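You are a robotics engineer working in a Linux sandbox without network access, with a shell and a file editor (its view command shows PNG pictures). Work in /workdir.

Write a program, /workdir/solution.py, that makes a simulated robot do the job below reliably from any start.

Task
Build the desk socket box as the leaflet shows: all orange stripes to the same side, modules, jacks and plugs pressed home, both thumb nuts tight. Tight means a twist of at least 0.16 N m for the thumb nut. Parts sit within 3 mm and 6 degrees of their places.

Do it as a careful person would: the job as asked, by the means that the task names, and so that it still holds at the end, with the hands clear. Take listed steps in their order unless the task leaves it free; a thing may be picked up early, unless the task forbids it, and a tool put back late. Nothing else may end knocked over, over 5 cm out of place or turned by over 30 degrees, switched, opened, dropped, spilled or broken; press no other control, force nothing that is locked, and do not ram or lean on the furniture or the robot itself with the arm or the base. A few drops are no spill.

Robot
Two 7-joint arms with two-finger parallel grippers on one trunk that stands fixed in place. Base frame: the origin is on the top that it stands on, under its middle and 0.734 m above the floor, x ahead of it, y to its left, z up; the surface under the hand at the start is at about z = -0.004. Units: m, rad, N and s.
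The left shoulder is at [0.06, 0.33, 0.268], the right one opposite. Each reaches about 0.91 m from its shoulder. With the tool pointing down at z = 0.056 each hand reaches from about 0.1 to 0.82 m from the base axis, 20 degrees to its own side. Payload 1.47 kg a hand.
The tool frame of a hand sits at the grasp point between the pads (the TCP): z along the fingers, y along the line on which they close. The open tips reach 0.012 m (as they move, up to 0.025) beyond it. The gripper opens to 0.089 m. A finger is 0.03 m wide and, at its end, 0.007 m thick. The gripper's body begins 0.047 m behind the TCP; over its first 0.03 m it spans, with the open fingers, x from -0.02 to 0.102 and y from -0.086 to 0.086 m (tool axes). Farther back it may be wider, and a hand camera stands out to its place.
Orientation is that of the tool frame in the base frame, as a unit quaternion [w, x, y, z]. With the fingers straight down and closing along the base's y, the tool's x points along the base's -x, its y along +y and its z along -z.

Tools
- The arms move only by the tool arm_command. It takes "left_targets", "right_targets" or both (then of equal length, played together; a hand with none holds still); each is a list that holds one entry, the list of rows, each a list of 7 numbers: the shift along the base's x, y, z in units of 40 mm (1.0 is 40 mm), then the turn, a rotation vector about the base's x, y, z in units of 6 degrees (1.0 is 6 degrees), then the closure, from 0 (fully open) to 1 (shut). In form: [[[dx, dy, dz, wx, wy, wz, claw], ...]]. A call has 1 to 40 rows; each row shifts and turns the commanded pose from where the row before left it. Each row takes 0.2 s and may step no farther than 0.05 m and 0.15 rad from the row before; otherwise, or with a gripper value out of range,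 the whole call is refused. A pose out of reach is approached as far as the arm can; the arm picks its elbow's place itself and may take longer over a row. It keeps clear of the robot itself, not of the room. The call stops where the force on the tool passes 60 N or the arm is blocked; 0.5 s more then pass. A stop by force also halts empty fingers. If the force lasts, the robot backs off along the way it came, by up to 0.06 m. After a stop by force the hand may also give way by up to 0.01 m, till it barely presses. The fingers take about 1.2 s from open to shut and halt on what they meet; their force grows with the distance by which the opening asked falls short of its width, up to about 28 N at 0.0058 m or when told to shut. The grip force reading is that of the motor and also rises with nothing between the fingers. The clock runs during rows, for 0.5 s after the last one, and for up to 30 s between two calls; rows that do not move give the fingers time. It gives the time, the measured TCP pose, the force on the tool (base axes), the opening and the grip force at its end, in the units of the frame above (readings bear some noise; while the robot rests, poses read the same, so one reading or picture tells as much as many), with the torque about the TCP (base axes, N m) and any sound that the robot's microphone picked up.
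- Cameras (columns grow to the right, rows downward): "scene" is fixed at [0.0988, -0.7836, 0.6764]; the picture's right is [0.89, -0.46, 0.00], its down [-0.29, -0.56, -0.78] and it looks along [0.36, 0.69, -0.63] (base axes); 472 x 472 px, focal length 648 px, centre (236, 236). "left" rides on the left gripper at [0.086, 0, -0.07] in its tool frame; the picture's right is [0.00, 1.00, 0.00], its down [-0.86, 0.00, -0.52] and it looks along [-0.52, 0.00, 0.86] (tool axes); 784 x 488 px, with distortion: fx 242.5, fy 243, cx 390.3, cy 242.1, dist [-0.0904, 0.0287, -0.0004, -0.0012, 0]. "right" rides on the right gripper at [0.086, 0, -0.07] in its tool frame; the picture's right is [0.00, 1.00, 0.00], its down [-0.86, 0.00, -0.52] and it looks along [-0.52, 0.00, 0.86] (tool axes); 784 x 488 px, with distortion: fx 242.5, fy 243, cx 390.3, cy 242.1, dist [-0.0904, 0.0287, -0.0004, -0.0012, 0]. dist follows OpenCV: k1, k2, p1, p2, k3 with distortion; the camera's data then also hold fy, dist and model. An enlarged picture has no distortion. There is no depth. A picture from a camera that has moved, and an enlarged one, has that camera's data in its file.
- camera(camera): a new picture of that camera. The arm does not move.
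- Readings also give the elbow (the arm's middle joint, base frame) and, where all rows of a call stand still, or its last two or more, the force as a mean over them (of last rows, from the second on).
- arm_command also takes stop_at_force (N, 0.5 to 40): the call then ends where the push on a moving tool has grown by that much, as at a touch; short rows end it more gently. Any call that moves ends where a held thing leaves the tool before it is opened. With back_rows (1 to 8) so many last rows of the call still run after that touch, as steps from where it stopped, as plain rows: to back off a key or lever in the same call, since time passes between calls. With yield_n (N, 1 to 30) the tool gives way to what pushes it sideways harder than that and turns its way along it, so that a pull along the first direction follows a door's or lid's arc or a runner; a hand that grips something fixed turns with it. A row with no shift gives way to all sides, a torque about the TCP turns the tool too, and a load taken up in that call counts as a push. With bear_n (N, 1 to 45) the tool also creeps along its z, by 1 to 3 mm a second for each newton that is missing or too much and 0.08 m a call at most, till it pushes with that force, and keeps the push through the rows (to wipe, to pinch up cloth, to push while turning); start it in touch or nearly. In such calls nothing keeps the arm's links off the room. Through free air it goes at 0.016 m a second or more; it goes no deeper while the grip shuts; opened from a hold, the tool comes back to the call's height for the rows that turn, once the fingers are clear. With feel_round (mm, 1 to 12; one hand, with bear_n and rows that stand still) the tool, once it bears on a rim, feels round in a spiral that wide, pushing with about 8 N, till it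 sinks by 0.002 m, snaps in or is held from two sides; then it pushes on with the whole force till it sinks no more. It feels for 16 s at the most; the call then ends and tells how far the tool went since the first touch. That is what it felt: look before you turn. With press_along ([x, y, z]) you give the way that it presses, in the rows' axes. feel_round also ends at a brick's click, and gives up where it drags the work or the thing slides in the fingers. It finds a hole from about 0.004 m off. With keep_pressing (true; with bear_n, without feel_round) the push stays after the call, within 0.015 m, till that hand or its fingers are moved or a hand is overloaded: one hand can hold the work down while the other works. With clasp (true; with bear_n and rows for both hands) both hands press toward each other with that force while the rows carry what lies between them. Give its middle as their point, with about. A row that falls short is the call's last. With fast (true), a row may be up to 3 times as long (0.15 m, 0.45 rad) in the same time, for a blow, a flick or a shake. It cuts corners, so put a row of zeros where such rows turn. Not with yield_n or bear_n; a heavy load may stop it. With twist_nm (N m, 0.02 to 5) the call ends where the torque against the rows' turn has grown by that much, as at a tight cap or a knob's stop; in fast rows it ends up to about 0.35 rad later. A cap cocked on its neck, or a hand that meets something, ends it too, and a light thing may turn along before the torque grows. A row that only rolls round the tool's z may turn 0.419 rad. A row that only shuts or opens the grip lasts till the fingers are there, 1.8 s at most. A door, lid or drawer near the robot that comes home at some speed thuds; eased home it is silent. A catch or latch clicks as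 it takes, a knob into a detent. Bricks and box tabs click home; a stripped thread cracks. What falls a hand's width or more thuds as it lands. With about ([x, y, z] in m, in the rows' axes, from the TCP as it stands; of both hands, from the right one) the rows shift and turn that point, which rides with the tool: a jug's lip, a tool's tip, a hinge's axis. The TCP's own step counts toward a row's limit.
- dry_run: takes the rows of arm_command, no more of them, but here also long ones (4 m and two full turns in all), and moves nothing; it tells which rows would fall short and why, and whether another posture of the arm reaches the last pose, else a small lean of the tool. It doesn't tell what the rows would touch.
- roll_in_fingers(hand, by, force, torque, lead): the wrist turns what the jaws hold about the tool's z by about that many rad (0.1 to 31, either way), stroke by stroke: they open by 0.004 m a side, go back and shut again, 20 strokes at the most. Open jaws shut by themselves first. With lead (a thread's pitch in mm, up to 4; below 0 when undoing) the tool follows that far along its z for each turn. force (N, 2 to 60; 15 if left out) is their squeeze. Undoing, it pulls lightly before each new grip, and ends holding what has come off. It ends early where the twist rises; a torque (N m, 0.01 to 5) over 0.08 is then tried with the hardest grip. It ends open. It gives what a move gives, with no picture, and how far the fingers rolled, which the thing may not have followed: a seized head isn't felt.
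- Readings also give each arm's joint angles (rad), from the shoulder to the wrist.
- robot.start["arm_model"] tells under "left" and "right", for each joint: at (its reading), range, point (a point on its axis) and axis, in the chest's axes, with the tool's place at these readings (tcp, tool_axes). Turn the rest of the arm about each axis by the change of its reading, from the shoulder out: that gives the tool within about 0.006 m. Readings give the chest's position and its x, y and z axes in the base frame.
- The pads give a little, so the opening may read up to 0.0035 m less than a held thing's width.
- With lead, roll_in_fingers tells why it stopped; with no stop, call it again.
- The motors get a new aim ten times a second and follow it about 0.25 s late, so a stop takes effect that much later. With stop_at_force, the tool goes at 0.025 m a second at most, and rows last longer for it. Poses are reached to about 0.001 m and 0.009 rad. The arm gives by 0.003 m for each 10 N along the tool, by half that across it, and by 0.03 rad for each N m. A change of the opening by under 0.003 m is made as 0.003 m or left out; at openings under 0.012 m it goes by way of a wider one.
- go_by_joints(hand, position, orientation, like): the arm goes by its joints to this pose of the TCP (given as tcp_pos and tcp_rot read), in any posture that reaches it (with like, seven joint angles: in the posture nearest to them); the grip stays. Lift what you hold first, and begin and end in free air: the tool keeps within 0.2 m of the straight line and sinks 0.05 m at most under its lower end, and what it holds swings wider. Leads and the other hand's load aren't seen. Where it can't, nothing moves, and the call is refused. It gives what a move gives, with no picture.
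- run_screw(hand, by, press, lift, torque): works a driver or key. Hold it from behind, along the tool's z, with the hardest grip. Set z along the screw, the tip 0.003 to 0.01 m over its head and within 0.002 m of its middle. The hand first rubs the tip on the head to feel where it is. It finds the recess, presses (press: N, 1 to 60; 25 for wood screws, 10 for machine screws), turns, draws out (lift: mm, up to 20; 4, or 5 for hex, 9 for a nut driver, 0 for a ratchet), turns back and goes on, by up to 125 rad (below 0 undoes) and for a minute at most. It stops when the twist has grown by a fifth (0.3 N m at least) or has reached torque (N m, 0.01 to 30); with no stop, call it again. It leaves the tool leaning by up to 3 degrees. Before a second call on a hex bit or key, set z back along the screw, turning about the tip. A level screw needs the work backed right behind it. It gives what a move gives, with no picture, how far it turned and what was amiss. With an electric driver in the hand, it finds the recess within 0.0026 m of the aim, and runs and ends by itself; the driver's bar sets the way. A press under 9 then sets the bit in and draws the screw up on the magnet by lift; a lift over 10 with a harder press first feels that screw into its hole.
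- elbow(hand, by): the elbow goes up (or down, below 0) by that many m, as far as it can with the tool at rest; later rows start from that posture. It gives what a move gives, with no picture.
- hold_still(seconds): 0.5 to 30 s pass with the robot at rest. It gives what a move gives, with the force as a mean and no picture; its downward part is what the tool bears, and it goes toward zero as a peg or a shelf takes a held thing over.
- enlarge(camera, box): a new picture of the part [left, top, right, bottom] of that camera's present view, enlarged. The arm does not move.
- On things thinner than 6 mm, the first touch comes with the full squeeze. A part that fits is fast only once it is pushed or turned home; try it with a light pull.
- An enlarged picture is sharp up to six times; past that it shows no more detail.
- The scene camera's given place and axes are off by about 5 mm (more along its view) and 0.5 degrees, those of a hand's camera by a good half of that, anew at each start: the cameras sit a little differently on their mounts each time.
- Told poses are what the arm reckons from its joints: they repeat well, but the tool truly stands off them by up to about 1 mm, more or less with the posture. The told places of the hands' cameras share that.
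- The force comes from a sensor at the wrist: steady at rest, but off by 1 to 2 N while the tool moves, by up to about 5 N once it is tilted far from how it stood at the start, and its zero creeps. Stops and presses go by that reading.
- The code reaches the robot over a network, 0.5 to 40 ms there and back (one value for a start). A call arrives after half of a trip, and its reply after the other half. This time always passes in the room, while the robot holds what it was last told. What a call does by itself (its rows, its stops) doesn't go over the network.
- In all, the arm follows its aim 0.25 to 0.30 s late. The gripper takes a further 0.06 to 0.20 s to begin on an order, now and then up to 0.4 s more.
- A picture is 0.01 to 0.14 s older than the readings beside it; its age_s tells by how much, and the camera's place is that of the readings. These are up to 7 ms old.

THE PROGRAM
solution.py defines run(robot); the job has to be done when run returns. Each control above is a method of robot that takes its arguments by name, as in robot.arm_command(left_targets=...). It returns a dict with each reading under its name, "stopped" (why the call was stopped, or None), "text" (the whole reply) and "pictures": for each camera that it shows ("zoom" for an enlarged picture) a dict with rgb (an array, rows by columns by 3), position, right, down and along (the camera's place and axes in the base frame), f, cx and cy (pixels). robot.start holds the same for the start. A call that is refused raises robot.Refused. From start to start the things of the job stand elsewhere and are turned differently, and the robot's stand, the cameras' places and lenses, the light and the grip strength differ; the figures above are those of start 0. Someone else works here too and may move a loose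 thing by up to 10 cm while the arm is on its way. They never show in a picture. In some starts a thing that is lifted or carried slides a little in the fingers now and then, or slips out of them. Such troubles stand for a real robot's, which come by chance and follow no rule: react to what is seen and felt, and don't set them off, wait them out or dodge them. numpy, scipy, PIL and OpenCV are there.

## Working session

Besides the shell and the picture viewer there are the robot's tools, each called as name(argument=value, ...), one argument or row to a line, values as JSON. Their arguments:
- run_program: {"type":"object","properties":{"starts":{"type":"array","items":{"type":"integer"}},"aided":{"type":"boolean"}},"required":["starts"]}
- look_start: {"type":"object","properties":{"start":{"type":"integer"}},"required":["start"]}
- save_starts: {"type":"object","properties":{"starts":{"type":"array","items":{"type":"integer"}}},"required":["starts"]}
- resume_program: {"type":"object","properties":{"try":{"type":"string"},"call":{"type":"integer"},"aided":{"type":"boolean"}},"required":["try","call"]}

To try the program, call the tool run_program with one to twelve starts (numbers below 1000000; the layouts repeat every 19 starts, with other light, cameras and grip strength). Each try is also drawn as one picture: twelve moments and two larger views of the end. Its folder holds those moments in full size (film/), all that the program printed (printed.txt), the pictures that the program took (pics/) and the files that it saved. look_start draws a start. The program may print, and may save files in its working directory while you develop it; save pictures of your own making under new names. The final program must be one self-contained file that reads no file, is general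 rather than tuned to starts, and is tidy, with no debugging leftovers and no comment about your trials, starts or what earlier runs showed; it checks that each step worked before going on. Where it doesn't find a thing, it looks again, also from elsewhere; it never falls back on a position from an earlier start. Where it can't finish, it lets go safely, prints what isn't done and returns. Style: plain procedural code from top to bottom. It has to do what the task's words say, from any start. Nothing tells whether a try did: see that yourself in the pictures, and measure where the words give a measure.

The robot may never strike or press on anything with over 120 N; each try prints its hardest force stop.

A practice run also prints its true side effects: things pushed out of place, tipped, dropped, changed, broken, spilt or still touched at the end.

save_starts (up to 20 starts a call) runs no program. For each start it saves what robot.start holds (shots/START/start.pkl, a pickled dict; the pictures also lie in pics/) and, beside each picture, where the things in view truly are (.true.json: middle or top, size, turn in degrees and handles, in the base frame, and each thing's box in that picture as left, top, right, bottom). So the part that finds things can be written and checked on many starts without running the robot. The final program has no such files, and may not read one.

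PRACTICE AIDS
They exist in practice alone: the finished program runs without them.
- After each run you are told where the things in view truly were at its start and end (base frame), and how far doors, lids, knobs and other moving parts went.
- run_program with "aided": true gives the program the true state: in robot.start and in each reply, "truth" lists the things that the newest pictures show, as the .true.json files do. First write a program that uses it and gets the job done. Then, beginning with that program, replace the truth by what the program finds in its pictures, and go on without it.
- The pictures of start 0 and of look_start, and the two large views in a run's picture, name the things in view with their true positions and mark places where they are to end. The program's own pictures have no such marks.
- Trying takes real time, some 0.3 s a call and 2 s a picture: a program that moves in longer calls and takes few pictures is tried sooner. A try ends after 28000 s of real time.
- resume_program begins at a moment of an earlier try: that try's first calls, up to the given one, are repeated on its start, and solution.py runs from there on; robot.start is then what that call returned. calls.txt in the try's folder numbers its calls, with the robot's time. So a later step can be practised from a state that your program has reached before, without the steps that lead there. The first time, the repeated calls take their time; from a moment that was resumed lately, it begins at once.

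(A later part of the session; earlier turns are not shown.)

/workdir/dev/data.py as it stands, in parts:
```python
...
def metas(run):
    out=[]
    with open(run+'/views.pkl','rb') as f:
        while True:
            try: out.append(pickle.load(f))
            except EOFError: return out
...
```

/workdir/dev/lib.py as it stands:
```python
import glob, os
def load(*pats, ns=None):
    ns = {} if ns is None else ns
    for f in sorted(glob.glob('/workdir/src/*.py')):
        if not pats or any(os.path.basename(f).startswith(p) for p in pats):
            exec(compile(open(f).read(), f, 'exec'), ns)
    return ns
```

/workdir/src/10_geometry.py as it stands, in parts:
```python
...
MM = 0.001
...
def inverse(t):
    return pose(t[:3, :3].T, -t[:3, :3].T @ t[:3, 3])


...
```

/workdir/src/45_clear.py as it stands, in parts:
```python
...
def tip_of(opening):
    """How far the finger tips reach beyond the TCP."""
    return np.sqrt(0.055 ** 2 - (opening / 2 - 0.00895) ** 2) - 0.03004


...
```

View /workdir/v/a.png

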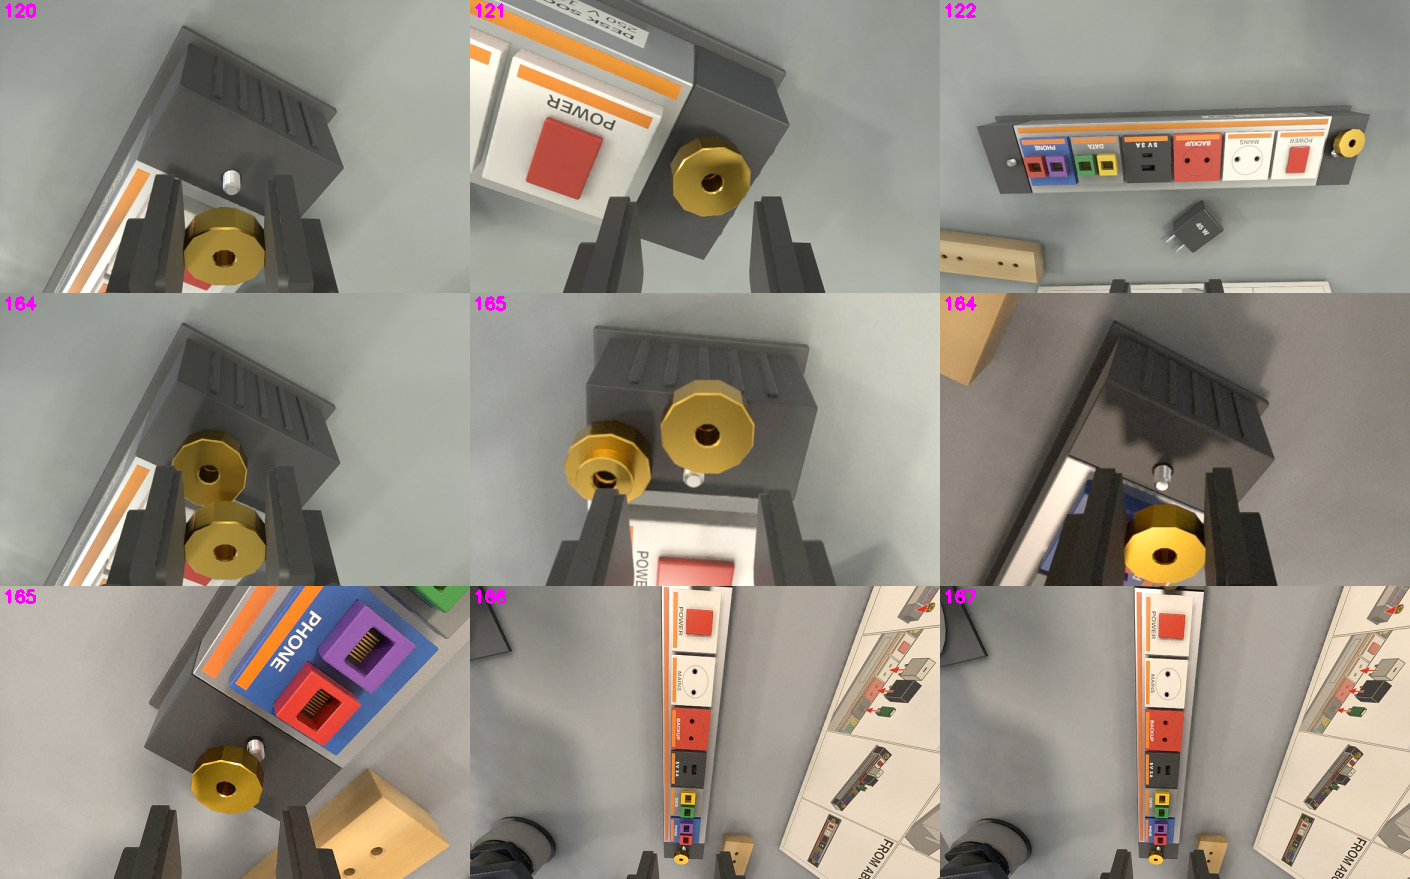

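```bash
cd /workdir; awk '$1>1308 && $1<1338' runs/031_start41/log.txt | cut -c1-220; grep -n "" runs/031_start41/calls.txt | awk '/131[0-9]\.[0-9]|132[0-9]\.[0-9]/' | cut -c1-260 | head -14; cat > /tmp/t.py <<'E'
exec(open('/workdir/dev/data.py').read())
for run,n in (('runs/031_start41',164),('runs/030_start26',141),('runs/031_start28',120)):
    M=metas(run); m=M[n-1]; H=M[n]['things'][0][1]; print(m['hand'],m['q'],m['tool'][:3,3]); print(inverse(H)@m['tool'],m['in_hand'][:3,3]/MM, tip_of(.024)/MM)
E
python3 /tmp/t.py; cat dev/devlog.py dev/e_run.py dev/e_nut.py
```

```text
1308.8   picture 162 left
1308.8 load thumb nut 0.843 [0.123 0.01  0.102] [ 0.003 -0.069  0.006] or 0.8627 [ 0.435  0.031 -0.161] -0.0998
1311.0 travel left 2 level 0.0918 planned [ 1.019  0.127  0.     2.319 -0.     0.696 -0.266] off 0.014
1311.0   picture 163 left
1311.0 load thumb nut 0.7988 [0.038 0.001 0.042] [-0.028 -0.034  0.006] or 0.8036 [ 0.699 -0.036 -0.529] 0.5956
1311.0   picture 164 left
1311.0 seat seen 0.5139 [ 1.734 -0.506 -0.445] 0.2791
1318.9 nut touch [-0.03   0.397  3.471]
1324.0 nut pull 2.7 [-1.186  0.29   5.062]
1328.2 STATE placed thumb nut call 768
1328.2 strokes right -0.009 [-325. -385.]
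1333.0 travel left 3 level 0.3 planned [-1.081 -0.474  0.     2.284  0.     1.332 -2.128] off 0.0601
1335.9 travel right 2 level 0.1244 planned [ 0.876 -0.181  0.     2.561 -0.     0.761 -1.072] off 0.031
1337.2   picture 165 right
1337.2 seat seen 0.8522 [ 6.357 11.125 -1.035] 0.6949
1337.2 nut seen 0.1439 [-0.019  0.066 -1.298] 13.8201
1337.2 SETBACK the nut isn't on its stud
758:758 1311.0 s go_by_joints
759:759 1311.0 s enlarge
760:760 1311.1 s enlarge
761:761 1316.3 s arm_command
762:762 1318.9 s arm_command
763:763 1322.7 s arm_command
764:764 1324.0 s arm_command
765:765 1325.0 s arm_command
766:766 1326.0 s arm_command
767:767 1327.2 s arm_command
768:768 1328.2 s hold_still
left [ 1.033  0.129 -0.014  2.316  0.005  0.7   -0.274] [ 0.292 -0.048  0.092]
[[ 0.868  0.496  0.     0.167]
 [ 0.496 -0.868 -0.001  0.003]
 [-0.     0.001 -1.     0.097]
 [ 0.     0.     0.     1.   ]] [-9.453  0.015 28.652] 24.87536670186224
right [ 0.494 -0.497  0.026  2.948  0.014  0.689  1.45 ] [ 0.287 -0.202  0.09 ]
[[ 0.863  0.505  0.003  0.168]
 [ 0.505 -0.863  0.002  0.006]
 [ 0.003 -0.    -1.     0.097]
 [ 0.     0.     0.     1.   ]] [-10.08   -0.007  28.286] 24.87536670186224
right [ 1.042  0.182  0.047  2.257 -0.012  0.703 -1.026] [0.273 0.079 0.089]
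[[-0.866 -0.5    0.001 -0.164]
 [-0.5    0.866 -0.001 -0.005]
 [-0.    -0.002 -1.     0.097]
 [ 0.     0.     0.     1.   ]] [-8.835 -0.022 29.298] 24.87536670186224
import os, pickle, time, traceback
np.set_printoptions(suppress=True, precision=3, linewidth=200)
DEV = dict(n=0, t=0.0, views=[], truth={}, out=None)
def log(*a):
    if DEV["out"] is None: DEV["out"] = open("log.txt", "a", buffering=1)
    if len(a) == 1 and isinstance(a[0], dict):
        r = a[0]; DEV["t"] = r["time"]; DEV["reply"] = r; DEV["n"] += 1
        for t in r.get("truth") or []: DEV["truth"][(t["name"], tuple(t["centre"]))] = t
        skip = ("hardest press", "stops so far", "time", "left_", "right_", "chest", "left joints", "right joints", "truth", "arm_model")
        extra = [l for l in r["text"].split("\n") if l.strip() and not l.startswith(skip)]
        if extra and DEV["n"] > 1: print("%6.1f   >>" % DEV["t"], " | ".join(extra)[:500], file=DEV["out"])
        return
    print("%6.1f" % DEV["t"], *[round(float(v), 4) if isinstance(v, (float, np.floating)) else v for v in a], file=DEV["out"])
def keep(cell, arm, picture, view):
    n = len(DEV["views"]); view["n"] = n
    DEV["views"].append(n)
    meta = dict(hand=arm.hand, t=DEV["t"], width=arm.width, q=arm.q, tool=view["tool"], camera=view["camera"], told=arm.told_camera, desk=cell.desk, in_hand=arm.in_hand if arm.held else None, held=arm.held and arm.held.name, hand_camera=arm.camera,
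                picture={k: v for k, v in picture.items() if k != "rgb"}, things=[(t.name, t.pose) for t in cell.things])
    os.makedirs("z", exist_ok=True); cv2.imwrite("z/%03d.jpg" % (n + 1), np.asarray(picture["rgb"])[..., ::-1], [cv2.IMWRITE_JPEG_QUALITY, 96, cv2.IMWRITE_JPEG_SAMPLING_FACTOR, cv2.IMWRITE_JPEG_SAMPLING_FACTOR_444])
    with open("views.pkl", "ab") as f: pickle.dump(meta, f)
    log("  picture", n + 1, arm.hand)
class Counted:
    """Counts the calls, so that a saved state names the call to resume from."""
    def __init__(s, robot): s.robot = robot; s.start = robot.start; s.Refused = robot.Refused
    def __getattr__(s, name):
        def call(**k):
            r = getattr(s.robot, name)(**k)
            DEV["calls"] = DEV.get("calls", 0) + 1
            return r
        return call
def plain(v, cell):
    if isinstance(v, Record): return ("thing", cell.things.index(v))
    return v
def save_state(cell, tag):
    note(cell, cell.robot.hold_still(seconds=0.5))
    d = dict(desk=cell.desk, things=[{k: plain(v, cell) for k, v in vars(t).items() if k not in ("shape", "kind")} for t in cell.things],
             arms=[{k: plain(v, cell) for k, v in vars(a).items()} for a in cell.arms], calls=DEV.get("calls", 0), t=DEV["t"], dice=cell.dice,
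             extra={k: v for k, v in vars(cell).items() if k not in ("robot", "arms", "things", "parts", "housing", "leaflet", "stand", "dice", "desk")})
    for a in d["arms"]: a["lens"] = dict(a["lens"], rgb=np.zeros(np.shape(a["lens"]["rgb"])[:2] + (0,)))
    os.makedirs("state", exist_ok=True); pickle.dump(d, open("state/%04d.pkl" % d["calls"], "wb")); log("STATE", tag, "call", d["calls"])
def load_state(robot, path):
    d = pickle.load(open(path, "rb")); st = pickle.load(open("/workdir/shots/0/start.pkl", "rb"))
    cell = new_cell(Record(start=st, Refused=robot.Refused)); cell.robot = Counted(robot); cell.desk = d["desk"]; cell.dice = d["dice"]; vars(cell).update(d["extra"])
    for o, v in zip(cell.things + cell.arms, d["things"] + d["arms"]):
        vars(o).update({k: cell.things[x[1]] if isinstance(x, tuple) and x[:1] == ("thing",) else x for k, x in v.items() if k not in ("margin",)})
    DEV["calls"] = d["calls"]; DEV["t"] = d["t"]; DEV["has_home"] = "home" in d["things"][0]
    return cell
def resumed(robot):
    """The saved state that belongs to the moment that this run is resumed from, or None."""
    import glob
    st = robot.start
    if "time" not in st: return load_state(robot, "/workdir/" + open("/workdir/dev/resume.txt").read().strip())
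    if st["time"] < 0.1: return None
    for f in sorted(glob.glob("/workdir/runs/*/state/*.pkl"), reverse=True):
        d = pickle.load(open(f, "rb"))
        if abs(d["t"] - st["time"]) < 1.0 and all(np.abs(a["q"] - st[a["hand"] + "_joint angles"]).max() < 0.04 for a in d["arms"]):
            log("RESUMED", f, d["t"], st["time"]); cell = load_state(robot, f); note(cell, st); return cell
    raise RuntimeError("no state for %s" % st["time"])
real_new_cell = new_cell
def new_cell(robot):
    if isinstance(robot, Record): return real_new_cell(robot)
    other = resumed(robot)
    if other:
        for p in other.parts:
            if p.seated and not DEV.get("has_home"): p.home = p.name != "red jack"
        if not DEV.get("has_home") and other.parts[12].pose is not None and other.parts[12].pose[2, 3] > 0.03:
            p = other.parts[12]; p.seated = p.home = True; p.seat = STEPS[3][0][1]
        for p in other.parts:
            if p.seated: p.seat[:3, 3] = min([s[:3, 3] for st in STEPS for _, s in st], key=lambda v: np.linalg.norm(v - p.seat[:3, 3]))
        return other
    return real_new_cell(Counted(robot))


def dev_end(cell):
    try:
        free_hands(cell)
        arm = go_and_look(cell, apply(cell.housing.pose, Z * 0.05), 0.3)
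        view_of(cell, arm, apply(cell.housing.pose, corners((-0.19, -0.04, 0), (0.0, 0.04, 0.1))))
        view_of(cell, arm, apply(cell.housing.pose, corners((0.0, -0.04, 0), (0.19, 0.04, 0.08))))
    except Exception: log(traceback.format_exc())


real_run = run
def run(robot):
    try: real_run(robot)
    except Exception: log(traceback.format_exc()); print("CRASH")
    log("END cpu %.0f" % time.process_time())
def scene_zoom(cell, point, name, half=30):
    st = pickle.load(open("/workdir/shots/1/start.pkl", "rb"))["pictures"]["scene"]
    c = apply(inverse(camera_pose(st)), point); u, v = c[:2] / c[2] * st["f"] + 236
    p = cell.robot.enlarge(camera="scene", box=[int(u - half), int(v - half), int(u + half), int(v + half)])["pictures"]["zoom"]
    cv2.imwrite(name + ".jpg", np.asarray(p["rgb"])[..., ::-1])
def run(robot):
    try:
        cell = begin(robot)
        arm = [a for a in cell.arms if a.held][0]; part, seat = arm.held, cell.seat
        line_up(cell, arm, seat)
        start_nut(cell, arm, seat)
        let_go(cell, arm, 6 * MM)
        arm, shift, yaws = tighten(cell, part, seat)
        save_state(cell, "tight")
        for tw in (0.26, 0.3, 0.35, 0.4, 0.5):
            poses = [turning_pose(cell, seat, yaw, shift, 0) for yaw in yaws[0] - np.arange(7) * 7.5 * DEG]
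            set_opening(cell, arm, 0); glide(cell, arm, *poses[1:], twist_nm=tw); log("extra", tw, turn_between(poses[0], arm.tool)[2] / DEG, arm.force, arm.moment[2], arm.width)
            set_opening(cell, arm, NUT_OPENING); glide(cell, arm, poses[0]); nut_height(cell, arm, part, seat)
        rise(cell, arm, 0.03)
    except Exception: log(traceback.format_exc())
```

```bash
cd /workdir && wc -l src/* 2>/dev/null || ls dev
```

```text
    16 src/00_head.py
    63 src/10_geometry.py
   117 src/20_build.py
   114 src/25_parts.py
   191 src/30_fit.py
    67 src/40_arm.py
   147 src/45_clear.py
   182 src/50_motion.py
   129 src/55_look.py
   377 src/60_find.py
   152 src/70_plan.py
   245 src/80_handle.py
    91 src/85_nuts.py
    90 src/87_room.py
   141 src/90_job.py
  2122 total
```

```bash
cd /workdir && ls; ls dev; ls runs | tail -30
```

```text
dev
pics
runs
shots
solution.py
src
start0
v
B
L
O
S
T
V
ba.py
ba1.py
ba2.py
ba3.py
ba4.py
base0.py
build.py
c1.py
c2.py
d1.py
d2.py
d3.py
data.py
devlog.py
e_nut.py
e_probe.py
e_run.py
e_survey.py
e_try.py
ed.py
fake.py
hm.py
hue.py
ins.py
k1.py
last.sh
ld.py
lf.py
lf2.py
lib.py
lint.py
o2.py
ortho.py
ov.py
p1.py
pg.py
pg2.py
pg3.py
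pole.py
pr.py
pr2.py
resume.txt
sl.py
tile.py
tr.py
way.py
023_start1
024_start1
025_start1
026_start1
027_start1
028_start19
028_start21
028_start22
028_start23
028_start24
028_start25
029_start0
030_start26
030_start30
030_start32
030_start33
030_start35
030_start38
031_start27
031_start28
031_start29
031_start31
031_start34
031_start36
031_start37
031_start39
031_start41
031_start42
031_start43
031_start44
```

```bash
cd /workdir && cat src/00_head.py src/10_geometry.py src/20_build.py src/25_parts.py src/30_fit.py
```

```text
"""Builds the desk socket box: modules, jacks, end caps, thumb nuts and plugs, in the leaflet's order."""
import itertools

import cv2
import numpy as np
from scipy.sparse.csgraph import dijkstra
from scipy.spatial import ConvexHull
from scipy.spatial.transform import Rotation
from scipy.stats import qmc


class Record:
    """A bundle of named values."""

    def __init__(self, **values):
        vars(self).update(values)
# ---------------------------------------------------------------- poses

MM = 0.001
DEG = np.pi / 180
X, Y, Z = np.eye(3)


def unit(v):
    return v / np.maximum(np.linalg.norm(v, axis=-1, keepdims=True), 1e-12)


def turn(vector):
    return cv2.Rodrigues(np.asarray(vector, float))[0]


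def turn_between(a, b):
    """The rotation vector that takes the axes of pose a to those of pose b."""
    return Rotation.from_matrix(b[:3, :3] @ a[:3, :3].T).as_rotvec()


def pose(axes=np.eye(3), place=(0, 0, 0)):
    t = np.eye(4)
    t[:3, :3], t[:3, 3] = axes, place
    return t


def inverse(t):
    return pose(t[:3, :3].T, -t[:3, :3].T @ t[:3, 3])


def shifted(t, by):
    """A pose, or a batch of them, shifted."""
    t = np.array(t)
    t[..., :3, 3] += by
    return t


def nudged(t, step, about):
    """Pose t shifted by step[:3] and turned by step[3:] about a point."""
    r = turn(step[3:])
    return pose(r @ t[:3, :3], about + r @ (t[:3, 3] - about) + step[:3])


def apply(t, points):
    return points @ t[:3, :3].T + t[:3, 3]


def wrap(angle):
    return (angle + np.pi) % (2 * np.pi) - np.pi


def corners(lo, hi):
    return np.array(list(itertools.product(*zip(lo, hi))))


def level(t):
    """Pose t with its z axis set upright."""
    return pose(turn(np.cross(t[:3, 2], Z)) @ t[:3, :3], t[:3, 3])


def nearest_turn(axes):
    u, _, vt = np.linalg.svd(axes)
    return u @ vt
# ---------------------------------------------------------------- shapes, in millimetres

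PAINT = dict(desk=(110, 110, 110), steel=(150, 150, 150), grey=(85, 85, 88), white=(190, 190, 185), black=(38, 38, 38),
             hole=(10, 10, 10), orange=(190, 95, 35), red=(160, 48, 48), blue=(42, 70, 135), yellow=(185, 150, 35),
             green=(50, 120, 55), purple=(88, 50, 135), brass=(180, 135, 40), wood=(185, 140, 80), pin=(150, 150, 150), print=(190, 190, 185))


def contrast(inside, outside):
    """The change of colour to expect across an edge; zeros where it may go either way."""
    a, b = np.array(PAINT[inside], float), np.array(PAINT[outside], float)
    tint = (a - a.mean()) / (a.mean() + 30) - (b - b.mean()) / (b.mean() + 30)
    if np.linalg.norm(tint) > 0.25:
        return unit(tint) * 1.3
    return np.sign(a.mean() - b.mean()) * np.full(3, 0.45) * (abs(np.log(a.mean() / b.mean())) > 0.8)


def edge(a, b, n1, n2, change, bevel=0.0, printed=False, weight=1.0):
    return dict(a=np.multiply(a, MM), b=np.multiply(b, MM), n1=unit(np.array(n1, float)), n2=unit(np.array(n2, float)),
                contrast=change, bevel=bevel * MM, round=bevel >= 2, printed=printed, weight=weight)


def block(x, y, z, paint, bevel=0.0, behind="desk", weight=1.0):
    """A box from its three spans; a single number stands for a span either way from zero."""
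    lo, hi = np.array([(-s, s) if np.isscalar(s) else s for s in (x, y, z)], float).T
    edges, axes = [], np.eye(3)
    for i, s, t in itertools.product(range(3), (-1, 1), (-1, 1)):
        j, k = (i + 1) % 3, (i + 2) % 3
        if hi[i] - lo[i] > 2 * bevel + 1.5:
            at = (lo + hi) / 2 + (s * axes[j] + t * axes[k]) * (hi - lo) / 2
            half = axes[i] * ((hi[i] - lo[i]) / 2 - bevel - 0.3)
            edges.append(edge(at - half, at + half, s * axes[j], t * axes[k], contrast(paint, behind), bevel, False, weight))
    return dict(boxes=[np.array([lo, hi]) * MM], paints=[paint], edges=edges)


def outline(middle, half, z, sides):
    """Ends and outward direction of each side of a rectangle or regular polygon."""
    angles = (np.arange(sides + 1) + 0.5) * 2 * np.pi / sides
    ring = np.column_stack([np.cos(angles), np.sin(angles)]) * (np.sqrt(2) if sides == 4 else 1) * half + middle
    ring = np.column_stack([ring, np.full(sides + 1, z)])
    return [(a, b, unit(np.cross(b - a, Z))) for a, b in zip(ring, ring[1:])]


def marking(middle, half, z, paint, ground, sides=4, weight=1.0):
    edges = [edge(a, b, Z, out, contrast(paint, ground), 0, True, weight) for a, b, out in outline(middle, half, z, sides)]
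    return dict(edges=edges, patches=[(middle, np.broadcast_to(half, 2), z, paint)])


def opening(middle, half, z, chamfer, paint, ground, sides=4, weight=1.0):
    """A hole in a top face, with the outer and the inner edge of its chamfer."""
    edges = [edge(a, b, Z, out, np.zeros(3), 0, True, 0.5 * weight) for a, b, out in outline(middle, np.add(half, chamfer), z, sides)]
    edges += [edge(a, b, Z - 1.3 * out, out, contrast(paint, ground), 0, True, weight) for a, b, out in outline(middle, half, z - chamfer, sides)]
    return dict(edges=edges, patches=[(middle, np.broadcast_to(half, 2), z, paint)])


def disc(radius, z, paint, sides=12):
    edges = [edge(a, b, face, out, contrast(paint, "desk"))
             for height, face in zip(z, (-Z, Z)) for a, b, out in outline((0, 0), radius, height, sides)]
    ring = outline((0, 0), radius, z[0], sides)
    edges += [edge(b, b + Z * (z[1] - z[0]), n1, n2, contrast(paint, "desk"), weight=0.5)
              for (_, b, n1), (_, _, n2) in zip(ring, ring[1:] + ring[:1])]
    boxes = [np.array([[-a, -b, z[0]], [a, b, z[1]]]) * MM for a, b in radius * np.array([[0.87, 0.5], [0.5, 0.87]])]
    return dict(boxes=boxes, paints=[paint] * 2, edges=edges)


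def grid(lo, hi, step):
    """Points evenly spread through a box, about a step apart."""
    counts = np.maximum(1, np.round(np.subtract(hi, lo) / step)).astype(int)
    return np.array(list(itertools.product(*[a + (b - a) * (np.arange(n) + 0.5) / n for a, b, n in zip(lo, hi, counts)])))


def skin_of(boxes, paints, patches, step):
    """Points on a shape's surface, with their normals, paints and weights; printed patches count extra."""
    skin = []
    for box, paint in zip(boxes, paints):
        for axis, end in itertools.product(range(3), (0, 1)):
            face, normal = box.copy(), np.eye(3)[axis] * (2 * end - 1)
            face[:, axis] = box[end, axis]
            points = grid(*face, step)
            area = np.prod(np.delete(box[1] - box[0], axis)) / len(points)
            for p in points:
                covered = ((p + 1e-4 * normal > boxes[:, 0]) & (p + 1e-4 * normal < boxes[:, 1])).all(1).any()
                printed = any((np.abs(p / MM - (*middle, z)) < (*(half + 1), 0.1)).all() for middle, half, z, _ in patches)
                if not covered and not printed and paint != "pin":
                    skin.append((p, normal, list(PAINT).index(paint), area))
    for middle, half, z, paint in patches:
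        points = grid((*(middle - 0.8 * half), z), (*(middle + 0.8 * half), z), step / MM) * MM
        skin += [(p, Z, list(PAINT).index(paint), 3 * np.prod(2 * half * MM) / len(points)) for p in points]
    return dict(zip(("points", "normals", "paints", "areas"), map(np.array, zip(*skin))))


def bulk_of(boxes):
    return np.average(boxes.mean(1), 0, np.prod(boxes[:, 1] - boxes[:, 0], 1))


def rests_of(boxes):
    """The poses in which a solid of these boxes lies steadily on a level top at height zero."""
    faces = np.unique(ConvexHull(np.vstack([corners(*box) for box in boxes])).equations.round(6), axis=0)
    centre, rests = bulk_of(boxes), []
    for normal, offset in zip(faces[:, :3], faces[:, 3]):
        sideways = unit(np.cross(normal, X if abs(normal[0]) < 0.8 else Y))
        axes = np.array([np.cross(sideways, -normal), sideways, -normal])
        feet = centre - (normal @ centre + offset) * normal + 1.2 * MM * np.vstack([axes[:2], -axes[:2]])
        if (feet @ faces[:, :3].T + faces[:, 3]).max() < 1e-5 and -offset - normal @ centre < 0.03:
            rests.append(pose(axes, (0, 0, -offset)))
    return sorted(rests, key=lambda t: -t[2, 2])


def edge_table(edges):
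    return {key: np.array([e[key] for e in edges]) for key in edges[0]}


def shape_of(spacing, *pieces):
    boxes, paints, patches, edges = ([v for piece in pieces for v in piece.get(key, [])] for key in ("boxes", "paints", "patches", "edges"))
    boxes = np.array(boxes)
    lo, hi = boxes[:, 0].min(0), boxes[:, 1].max(0)
    return dict(edges=edge_table(edges), boxes=boxes, spacing=spacing * MM, lo=lo, hi=hi, middle=bulk_of(boxes),
                skin=skin_of(boxes, paints, patches, 2 * spacing * MM), sketch=skin_of(boxes, paints, patches, 3.5 * spacing * MM), rests=rests_of(boxes))
# ---------------------------------------------------------------- the kit

PITCH, DECK, FLOOR, STUD = 48.0, 45.5, 5.0, 158.6  # housing: bay to bay, top face, top of the foot plate, middle to stud
LEAFLET_LEAN = 30 * DEG


def module_shape(paint, *face):
    return shape_of(4, block(20.3, 20.3, (0, 24), "black", 0.3, weight=0.7), block(22.5, 22.5, (24, 32), paint, 0.8),
                    marking((0, -19.2), (20, 2), 32, "orange", paint, weight=1.5), *face)


def socket_shape(paint):
    return module_shape(paint, *[opening((x, 2), 2.3, 32, 1.1, "hole", paint, 8) for x in (-9.5, 9.5)])


def outlet_shape(paint):
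    return module_shape(paint, *[opening((x, 2), (7.5, 8.3), 32, 1, "hole", paint) for x in (-10.5, 10.5)])


def jack_shape(paint):
    return shape_of(2, block(7.3, 8.1, (0, 15), paint, 0.4), block(8.5, 9.5, (15, 24), paint, 0.7))


def pin_shape(x):
    sides = block((x - 1.9, x + 1.9), 1.9, (-1, 22), "pin", 2, weight=2.5)["edges"]
    tip = [edge(a, b, -Z, out, np.zeros(3), weight=4) for a, b, out in outline((x, 0), 0.7, 0, 4)]
    return dict(block((x - 2, x + 2), 2, (0, 20), "pin"), edges=sides + tip)


def plug_shape(paint, x, y, top, sheen, port, port_paint):
    """A plug; its sheen makes it look smaller by that much."""
    edges = block(x - 0.6 * sheen, y - sheen, (19, top - 1.4 * sheen), paint, 2.9)["edges"] + marking((0, 0), port, top, port_paint, paint, weight=2.5)["edges"]
    return shape_of(3, dict(block(x, y, (19, top), paint), edges=edges), pin_shape(-9.5), pin_shape(9.5))


def light_shape():
    """The stick light, whose rounded sides make it look slimmer than it is."""
    body = dict(block(10, 5, (12, 46), "green"), edges=block(10.1, 4.5, (11.6, 46), "green", 0.7)["edges"])
    return shape_of(2, body, block(7.3, 3.5, (45, 48), "pin", 0.8, "green"), block(6, 2.25, (0, 12), "pin"))


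def housing_shape():
    bays = [opening(((i - 2.5) * PITCH, 0), 20.85, DECK, 1.45, "steel", "steel", weight=0.7) for i in range(6)]
    studs = [block((x - 3, x + 3), 3, (FLOOR, 54), "steel", 3, "grey", 0.4) for x in (-STUD, STUD)]
    return shape_of(8, block(186, 38, (0, FLOOR), "black", weight=0.7), block(148.1, 32.9, (FLOOR, DECK), "steel", 0.4, weight=0.7),
                    marking((0, -28.5), (145.1, 2.5), DECK, "orange", "steel", weight=1.5), *bays, *studs)


def leaflet_shape():
    rules = [edge((x, 0, 12), (x, 0, 265), -Y, X, np.zeros(3), 0, True, 0.5) for x in (-101, 0, 101)]
    return shape_of(20, block(211, (0, 3), (1, 302), "print"), dict(edges=rules))


SHAPES = {
    "housing": housing_shape(),
    "leaflet": leaflet_shape(),
    "stand": shape_of(6, block(95, 25, (0, 27), "wood")),
    "switch module": module_shape("white", block(9, (-9, 16), (32, 34.8), "red", 0.8, "white")),
    "white socket module": socket_shape("white"),
    "red socket module": socket_shape("red"),
    "charging module": module_shape("black", opening((0, 8), (6.25, 2.55), 32, 1, "hole", "black"), opening((0, -4), (4.3, 1.55), 32, 1, "hole", "black")),
    "data module": outlet_shape("grey"),
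    "phone module": outlet_shape("blue"),
    **{paint + " jack": jack_shape(paint) for paint in ("yellow", "green", "purple", "red")},
    "end cap": shape_of(4, block((-9.9, 23.9), 32.9, (0, 40), "black", 0.3), marking((0, 0), 3.5, 40, "hole", "black", 12, 2)),
    "thumb nut": shape_of(3, disc(12.5, (6, 14), "brass"), disc(6.5, (0, 6), "brass"), marking((0, 0), 3.4, 14, "hole", "brass", 12)),
    "charger": plug_shape("white", 18, 13, 61, 0.1, (4.3, 1.55), "hole"),
    "adaptor": plug_shape("black", 20, 15, 69, 0.4, (4.8, 2), "white"),
    "stick light": light_shape(),
}


def kind(paints, lies, grip, turns, entry, proud, guided):
    """How a part shows and usually lies, the box to hold it by, in how many turns it is the same,
    and how far above its seat it enters, is best let go, and may be let go."""
    return Record(paints=paints, lies=lies, grip=grip, turns=turns, entry=entry * MM, proud=proud * MM, guided=guided * MM, grasps=None)


MODULES = {"switch module": "white", "white socket module": "white", "red socket module": "red",
           "charging module": "black", "data module": "black", "phone module": "blue"}
JACKS = ("yellow jack", "green jack", "purple jack", "red jack")
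KINDS = {
    **{name: kind((paint, "orange", "black"), Z, 1, 1, 24, 6, 15) for name, paint in MODULES.items()},
    **{name: kind(name.split()[:1], X, 1, 2, 15, 6, 10) for name in JACKS},
    "end cap": kind(("black",), Z, 0, 1, 49, -1, 1.5),
    "thumb nut": kind(("yellow",), Z, 0, 12, 9, 5.5, 7.7),
    "charger": kind(("white",), Y, 0, 2, 19, 8, 13),
    "adaptor": kind(("black",), Y, 0, 2, 19, 8, 13),
    "stick light": kind(("green",), Y, 0, 2, 10, 0, 7),
}


def in_bay(bay, x, y, z):
    """A place on a seated module, in the housing's frame."""
    return pose(place=np.array([(bay - 2.5) * PITCH + x, y, DECK - 24 + z]) * MM)


def on_stud(end, z):
    return pose(turn(Z * np.pi * (end < 0)).round(), np.array([end * STUD, 0, z]) * MM)


# the leaflet's steps: what goes where, in the frame of the housing, whose stripe is at -y like those of the modules
STEPS = [
    [(name, in_bay(bay, 0, 0, 0)) for bay, name in enumerate(MODULES)],
    [(name, in_bay(4 + i // 2, 21 * (i % 2) - 10.5, 2, 17)) for i, name in enumerate(JACKS)],
    [("end cap", on_stud(end, FLOOR)) for end in (-1, 1)],
    [("thumb nut", on_stud(end, FLOOR + 40)) for end in (-1, 1)],
    [("charger", in_bay(1, 0, 2, 13)), ("adaptor", in_bay(2, 0, 2, 13)), ("stick light", in_bay(3, 0, 8, 22))],
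]


def new_thing(name, margin):
    return Record(name=name, shape=SHAPES[name], kind=KINDS.get(name), pose=None, rating=0.0, margin=margin, seated=False, home=False, seat=None,
                  last_seen=None, setbacks=0)
# ---------------------------------------------------------------- fitting a shape to a picture

def camera_pose(picture):
    return pose(nearest_turn(np.transpose([picture["right"], picture["down"], picture["along"]])), picture["position"])


def make_view(picture, camera):
    """An enlarged picture, balanced so that the grey desk top is neutral, with its camera."""
    rgb = np.asarray(picture["rgb"], np.float32)
    few = rgb[::6, ::6].reshape(-1, 3)
    tint = np.log((few + 4) / (few.mean(1, keepdims=True) + 4))
    plain = (np.abs(tint).max(1) < 0.2) & (few.mean(1) > 35) & (few.max(1) < 250)
    if plain.mean() > 0.1:
        rgb = rgb * np.exp(-np.median(tint[plain], 0)).astype(np.float32)
    levels = [cv2.GaussianBlur(rgb, (0, 0), 0.7)]
    for _ in range(3):
        levels.append(cv2.pyrDown(levels[-1]))
    return dict(levels=levels, camera=camera, f=float(picture["f"]), size=np.array(rgb.shape[1::-1]),
                centre=np.array([picture["cx"], picture["cy"]]) - 0.5, screens=[], frames=np.zeros((0, 2, 2)))


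def project(view, points):
    c = apply(inverse(view["camera"]), points)
    return c[..., :2] / np.maximum(c[..., 2:], 0.01) * view["f"] + view["centre"]


def onto_level(view, pixels, z):
    """Where the rays of these pixels meet the level plane at height z."""
    rays = np.concatenate([(pixels - view["centre"]) / view["f"], np.ones_like(pixels[..., :1])], -1)
    rays = rays @ view["camera"][:3, :3].T
    eye = view["camera"][:3, 3]
    return eye + rays * (z - eye[2]) / np.minimum(rays[..., 2:], -0.05)


def colours_at(view, pixels, level=0):
    at = (pixels / 2 ** level).astype(np.float32).reshape(len(pixels), -1, 2)
    found = cv2.remap(view["levels"][level], at, None, cv2.INTER_LINEAR, borderMode=cv2.BORDER_REPLICATE)
    return found.reshape(pixels.shape[:-1] + (3,))


def hidden(points, eye, t, boxes, grow):
    """Which points are hidden from the eye by the boxes of a shape at pose t."""
    back = inverse(t)
    start, towards = apply(back, points), apply(back, eye) - apply(back, points)
    length = np.linalg.norm(towards, axis=1, keepdims=True)
    rate = length / np.where(np.abs(towards) < 1e-9, 1e-9, towards)
    a = (boxes[None, :, 0] - grow - start[:, None]) * rate[:, None]
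    b = (boxes[None, :, 1] + grow - start[:, None]) * rate[:, None]
    enter, leave = np.minimum(a, b).max(2), np.maximum(a, b).min(2)
    return ((leave > np.maximum(enter, 2.5 * MM if grow < 0 else 0)) & (enter < length)).any(1)


def set_screens(view, screens):
    """Tells the view which boxes, each with its pose, may hide things, and notes where they are in the picture."""
    ends = np.array([apply(t, corners(box[0] - 3 * MM, box[1] + 3 * MM)) for t, box in screens])
    ahead = apply(inverse(view["camera"]), ends)[..., 2] > 0.01
    pixels = project(view, ends)
    view.update(screens=screens, frames=np.stack([pixels.min(1), pixels.max(1)], 1))
    view["frames"][~ahead.all(1)] = (0, 0), view["size"]
    view["frames"][~ahead.any(1)] = -np.inf


def unscreened(view, points, grow=0.5 * MM):
    """Which points lie in the picture with nothing known before them."""
    pixels, frames = project(view, points), view["frames"]
    good = ((pixels > 3) & (pixels < view["size"] - 4)).all(1)
    for i in np.nonzero(((frames[:, 0] < pixels.max(0)) & (frames[:, 1] > pixels.min(0))).all(1))[0]:
        near = good & ((pixels > frames[i, 0]) & (pixels < frames[i, 1])).all(1)
        if near.any():
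            good[near] = ~hidden(points[near], view["camera"][:3, 3], view["screens"][i][0], view["screens"][i][1][None], grow)
    return good


def visible_points(view, shape, t, points):
    return unscreened(view, points) & ~hidden(points, view["camera"][:3, 3], t, shape["boxes"], -0.4 * MM)


def edge_samples(view, shape, t, about, spacing):
    """Points on the visible edges, with their outward normals and their rates of motion along these."""
    e, eye, r = shape["edges"], view["camera"][:3, 3], t[:3, :3]
    count = np.maximum(1, np.round(np.linalg.norm(e["b"] - e["a"], axis=1) / spacing)).astype(int)
    k = np.repeat(np.arange(len(count)), count)
    s = (np.arange(len(k)) - np.repeat(np.cumsum(count) - count, count) + 0.5) / count[k]
    points = apply(t, e["a"][k] + (e["b"] - e["a"])[k] * s[:, None])
    along, n1, n2 = unit(e["b"] - e["a"])[k] @ r.T, e["n1"][k] @ r.T, e["n2"][k] @ r.T
    ray = unit(eye - points)
    f1, f2, printed = (n1 * ray).sum(1), (n2 * ray).sum(1), e["printed"][k]
    crease = (np.minimum(f1, f2) > 0) & ~printed
    side = unit(np.cross(ray, along))
    side *= np.where((side * np.where(printed[:, None], n2, n1 + n2)).sum(1) < 0, -1, 1)[:, None]
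    good = np.where(printed, f1 > 0.15, np.where(crease, (np.minimum(f1, f2) > 0.2) & ~e["round"][k], np.maximum(f1, f2) > 0))
    good &= (np.abs((ray * along).sum(1)) < 0.97) & visible_points(view, shape, t, points)
    points = points + e["bevel"][k, None] * (np.where(crease[:, None], unit(n1 + n2), side) - n1 - n2)
    points, along, side, crease, k, s = (v[good] for v in (points, along, side, crease, k, s))
    pixels = project(view, points)
    tangent = unit(project(view, points + 1e-4 * along) - pixels)
    normal = tangent[:, ::-1] * [-1, 1]
    rate = ((project(view, points + 1e-4 * side) - pixels) * normal).sum(1, keepdims=True) / 1e-4
    pull = side * np.abs(rate)
    return dict(pixels=pixels, tangent=tangent, normal=normal * np.sign(rate), scale=np.abs(rate[:, 0]),
                rates=np.hstack([pull, np.cross(points - about, pull)]), points=points, edge=k, at=s,
                contrast=e["contrast"][k] * ~crease[:, None], weight=e["weight"][k] * np.where(crease, 0.5, 1))


def edge_strength(view, samples, reach, step, spacing):
    """How much the picture looks like each edge, at steps along its normal; from 0 to 1."""
    level = int(np.clip(np.floor(np.log2(max(step, 1)) + 0.3), 0, 3))
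    offsets = np.arange(-reach - 1, reach + 2) * step
    width = np.minimum(samples["scale"] * spacing * 0.3, 6 * step)[:, None, None]
    line = samples["pixels"][:, None] + offsets[None, :, None] * samples["normal"][:, None]
    rgb = sum(colours_at(view, line + j * width * samples["tangent"][:, None], level) for j in (-1, 0, 1)) / 3
    light = cv2.blur(rgb.mean(2), (7, 1))[:, 1:-1, None] + 15
    slope = (rgb[:, :-2] - rgb[:, 2:]) / light
    signed, size = np.maximum((slope * samples["contrast"][:, None]).sum(2), 0), 0.7 * np.linalg.norm(slope, axis=2)
    strength = np.where(samples["contrast"].any(1)[:, None], np.sqrt(signed * np.maximum(signed, np.minimum(size, 4 * signed))), size)
    return strength / (strength + 0.15)


def search_pose(view, shape, t, about, span, spacing, tries):
    """The best of many poses within span (three shifts, three turns) of t, and its score."""
    samples = edge_samples(view, shape, t, about, spacing)
    if len(samples["pixels"]) < 6:
        return t, 0.0
    steps = SPREAD[:tries] * span
    moves = steps @ samples["rates"].T
    step = max(1.0, np.percentile(np.abs(moves[:50]), 80) / 5)
    reach = int(np.abs(moves).max() / step) + 2
    strength = edge_strength(view, samples, reach, step, spacing).astype(np.float32)
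    strength = cv2.GaussianBlur(strength, (5, 1), 0.8) - 0.5 * cv2.blur(strength, (13, 1))
    found = strength[np.arange(len(strength)), np.rint(moves / step).astype(int) + reach]
    scores = found @ samples["weight"] / samples["weight"].sum() - 0.01 * (SPREAD[:tries] ** 2).mean(1)
    best = int(np.argmax(scores))
    return nudged(t, steps[best], about), float(scores[best])


def edge_offsets(view, samples, gate, spacing):
    """How far, in pixels, the nearest fitting edge of the picture lies from each sample, and its strength."""
    gate = max(2.0, gate * np.median(samples["scale"]))
    reach = int(gate) + 2
    strength = edge_strength(view, samples, reach, 1.0, spacing)
    offsets = np.arange(1 - reach, reach)
    before, middle, after = strength[:, :-2], strength[:, 1:-1], strength[:, 2:]
    peaks = middle * ((middle >= before) & (middle > after)) * np.exp(-(offsets / gate) ** 2)
    i, j = np.arange(len(peaks)), peaks.argmax(1)
    a, b, c = (v[i, j] / (1.001 - v[i, j]) for v in (before, middle, after))
    return offsets[j] + np.clip(0.5 * (a - c) / np.minimum(a - 2 * b + c, -1e-6), -0.5, 0.5), middle[i, j] * (peaks[i, j] > 0)


def polish_pose(views, shapes, t, about, sigma, prior, spacing, gates):
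    """Least squares on the edges in all views, held to the prior pose by sigma; also the share of edges met."""
    share = 0.0
    for gate in gates:
        rates, offsets, weights, total = [], [], [], 0.0
        for view, shape in zip(views, shapes):
            samples = edge_samples(view, shape, t, apply(t, about), spacing)
            if len(samples["pixels"]) < 4:
                continue
            offset, strength = edge_offsets(view, samples, gate, spacing)
            noise = np.maximum(0.4 * gate * samples["scale"], 0.8)
            rates.append(samples["rates"] / noise[:, None])
            offsets.append(offset / noise)
            weights.append(samples["weight"] * np.clip((strength - 0.08) / 0.3, 0, 1))
            total += samples["weight"].sum()
        if not rates:
            return t, 0.0
        rates, offsets, weights = np.vstack(rates), np.concatenate(offsets), np.concatenate(weights)
        away = np.concatenate([apply(t, about) - apply(prior, about), turn_between(prior, t)])
        step = np.zeros(6)
        for _ in range(4):
            w = weights / (1 + (offsets - rates @ step) ** 2) ** 1.5
            step = np.linalg.solve(rates.T * w @ rates + np.diag(sigma ** -2.0), rates.T * w @ offsets - away / sigma ** 2)
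        share = float(weights @ (np.abs(offsets - rates @ step) < 1.6) / total)
        t = nudged(t, step, apply(t, about))
    return t, share


def fit_pose(view, shape, guess, span, sigma=None):
    """The pose of a shape within about span of the guess, and the share of its edges that were found."""
    span = np.asarray(span, float)
    sigma = np.maximum(span if sigma is None else np.asarray(sigma, float), 1e-5)
    t, about, spacing = guess, shape["middle"], shape["spacing"]
    pixel = np.linalg.norm(apply(t, about) - view["camera"][:3, 3]) / view["f"]
    while True:
        t, _ = search_pose(view, shape, t, apply(t, about), span, 1.5 * spacing, 2500)
        if span[:3].max() < max(1.6 * MM, 4 * pixel):
            break
        span = span * 0.4
    return polish_pose([view], [shape], t, about, sigma, guess, spacing, (0.7 * MM, 0.5 * MM, 0.35 * MM))


SPREAD = np.vstack([np.zeros(6), 2 * qmc.Halton(6, seed=0).random(4000) - 1])
```

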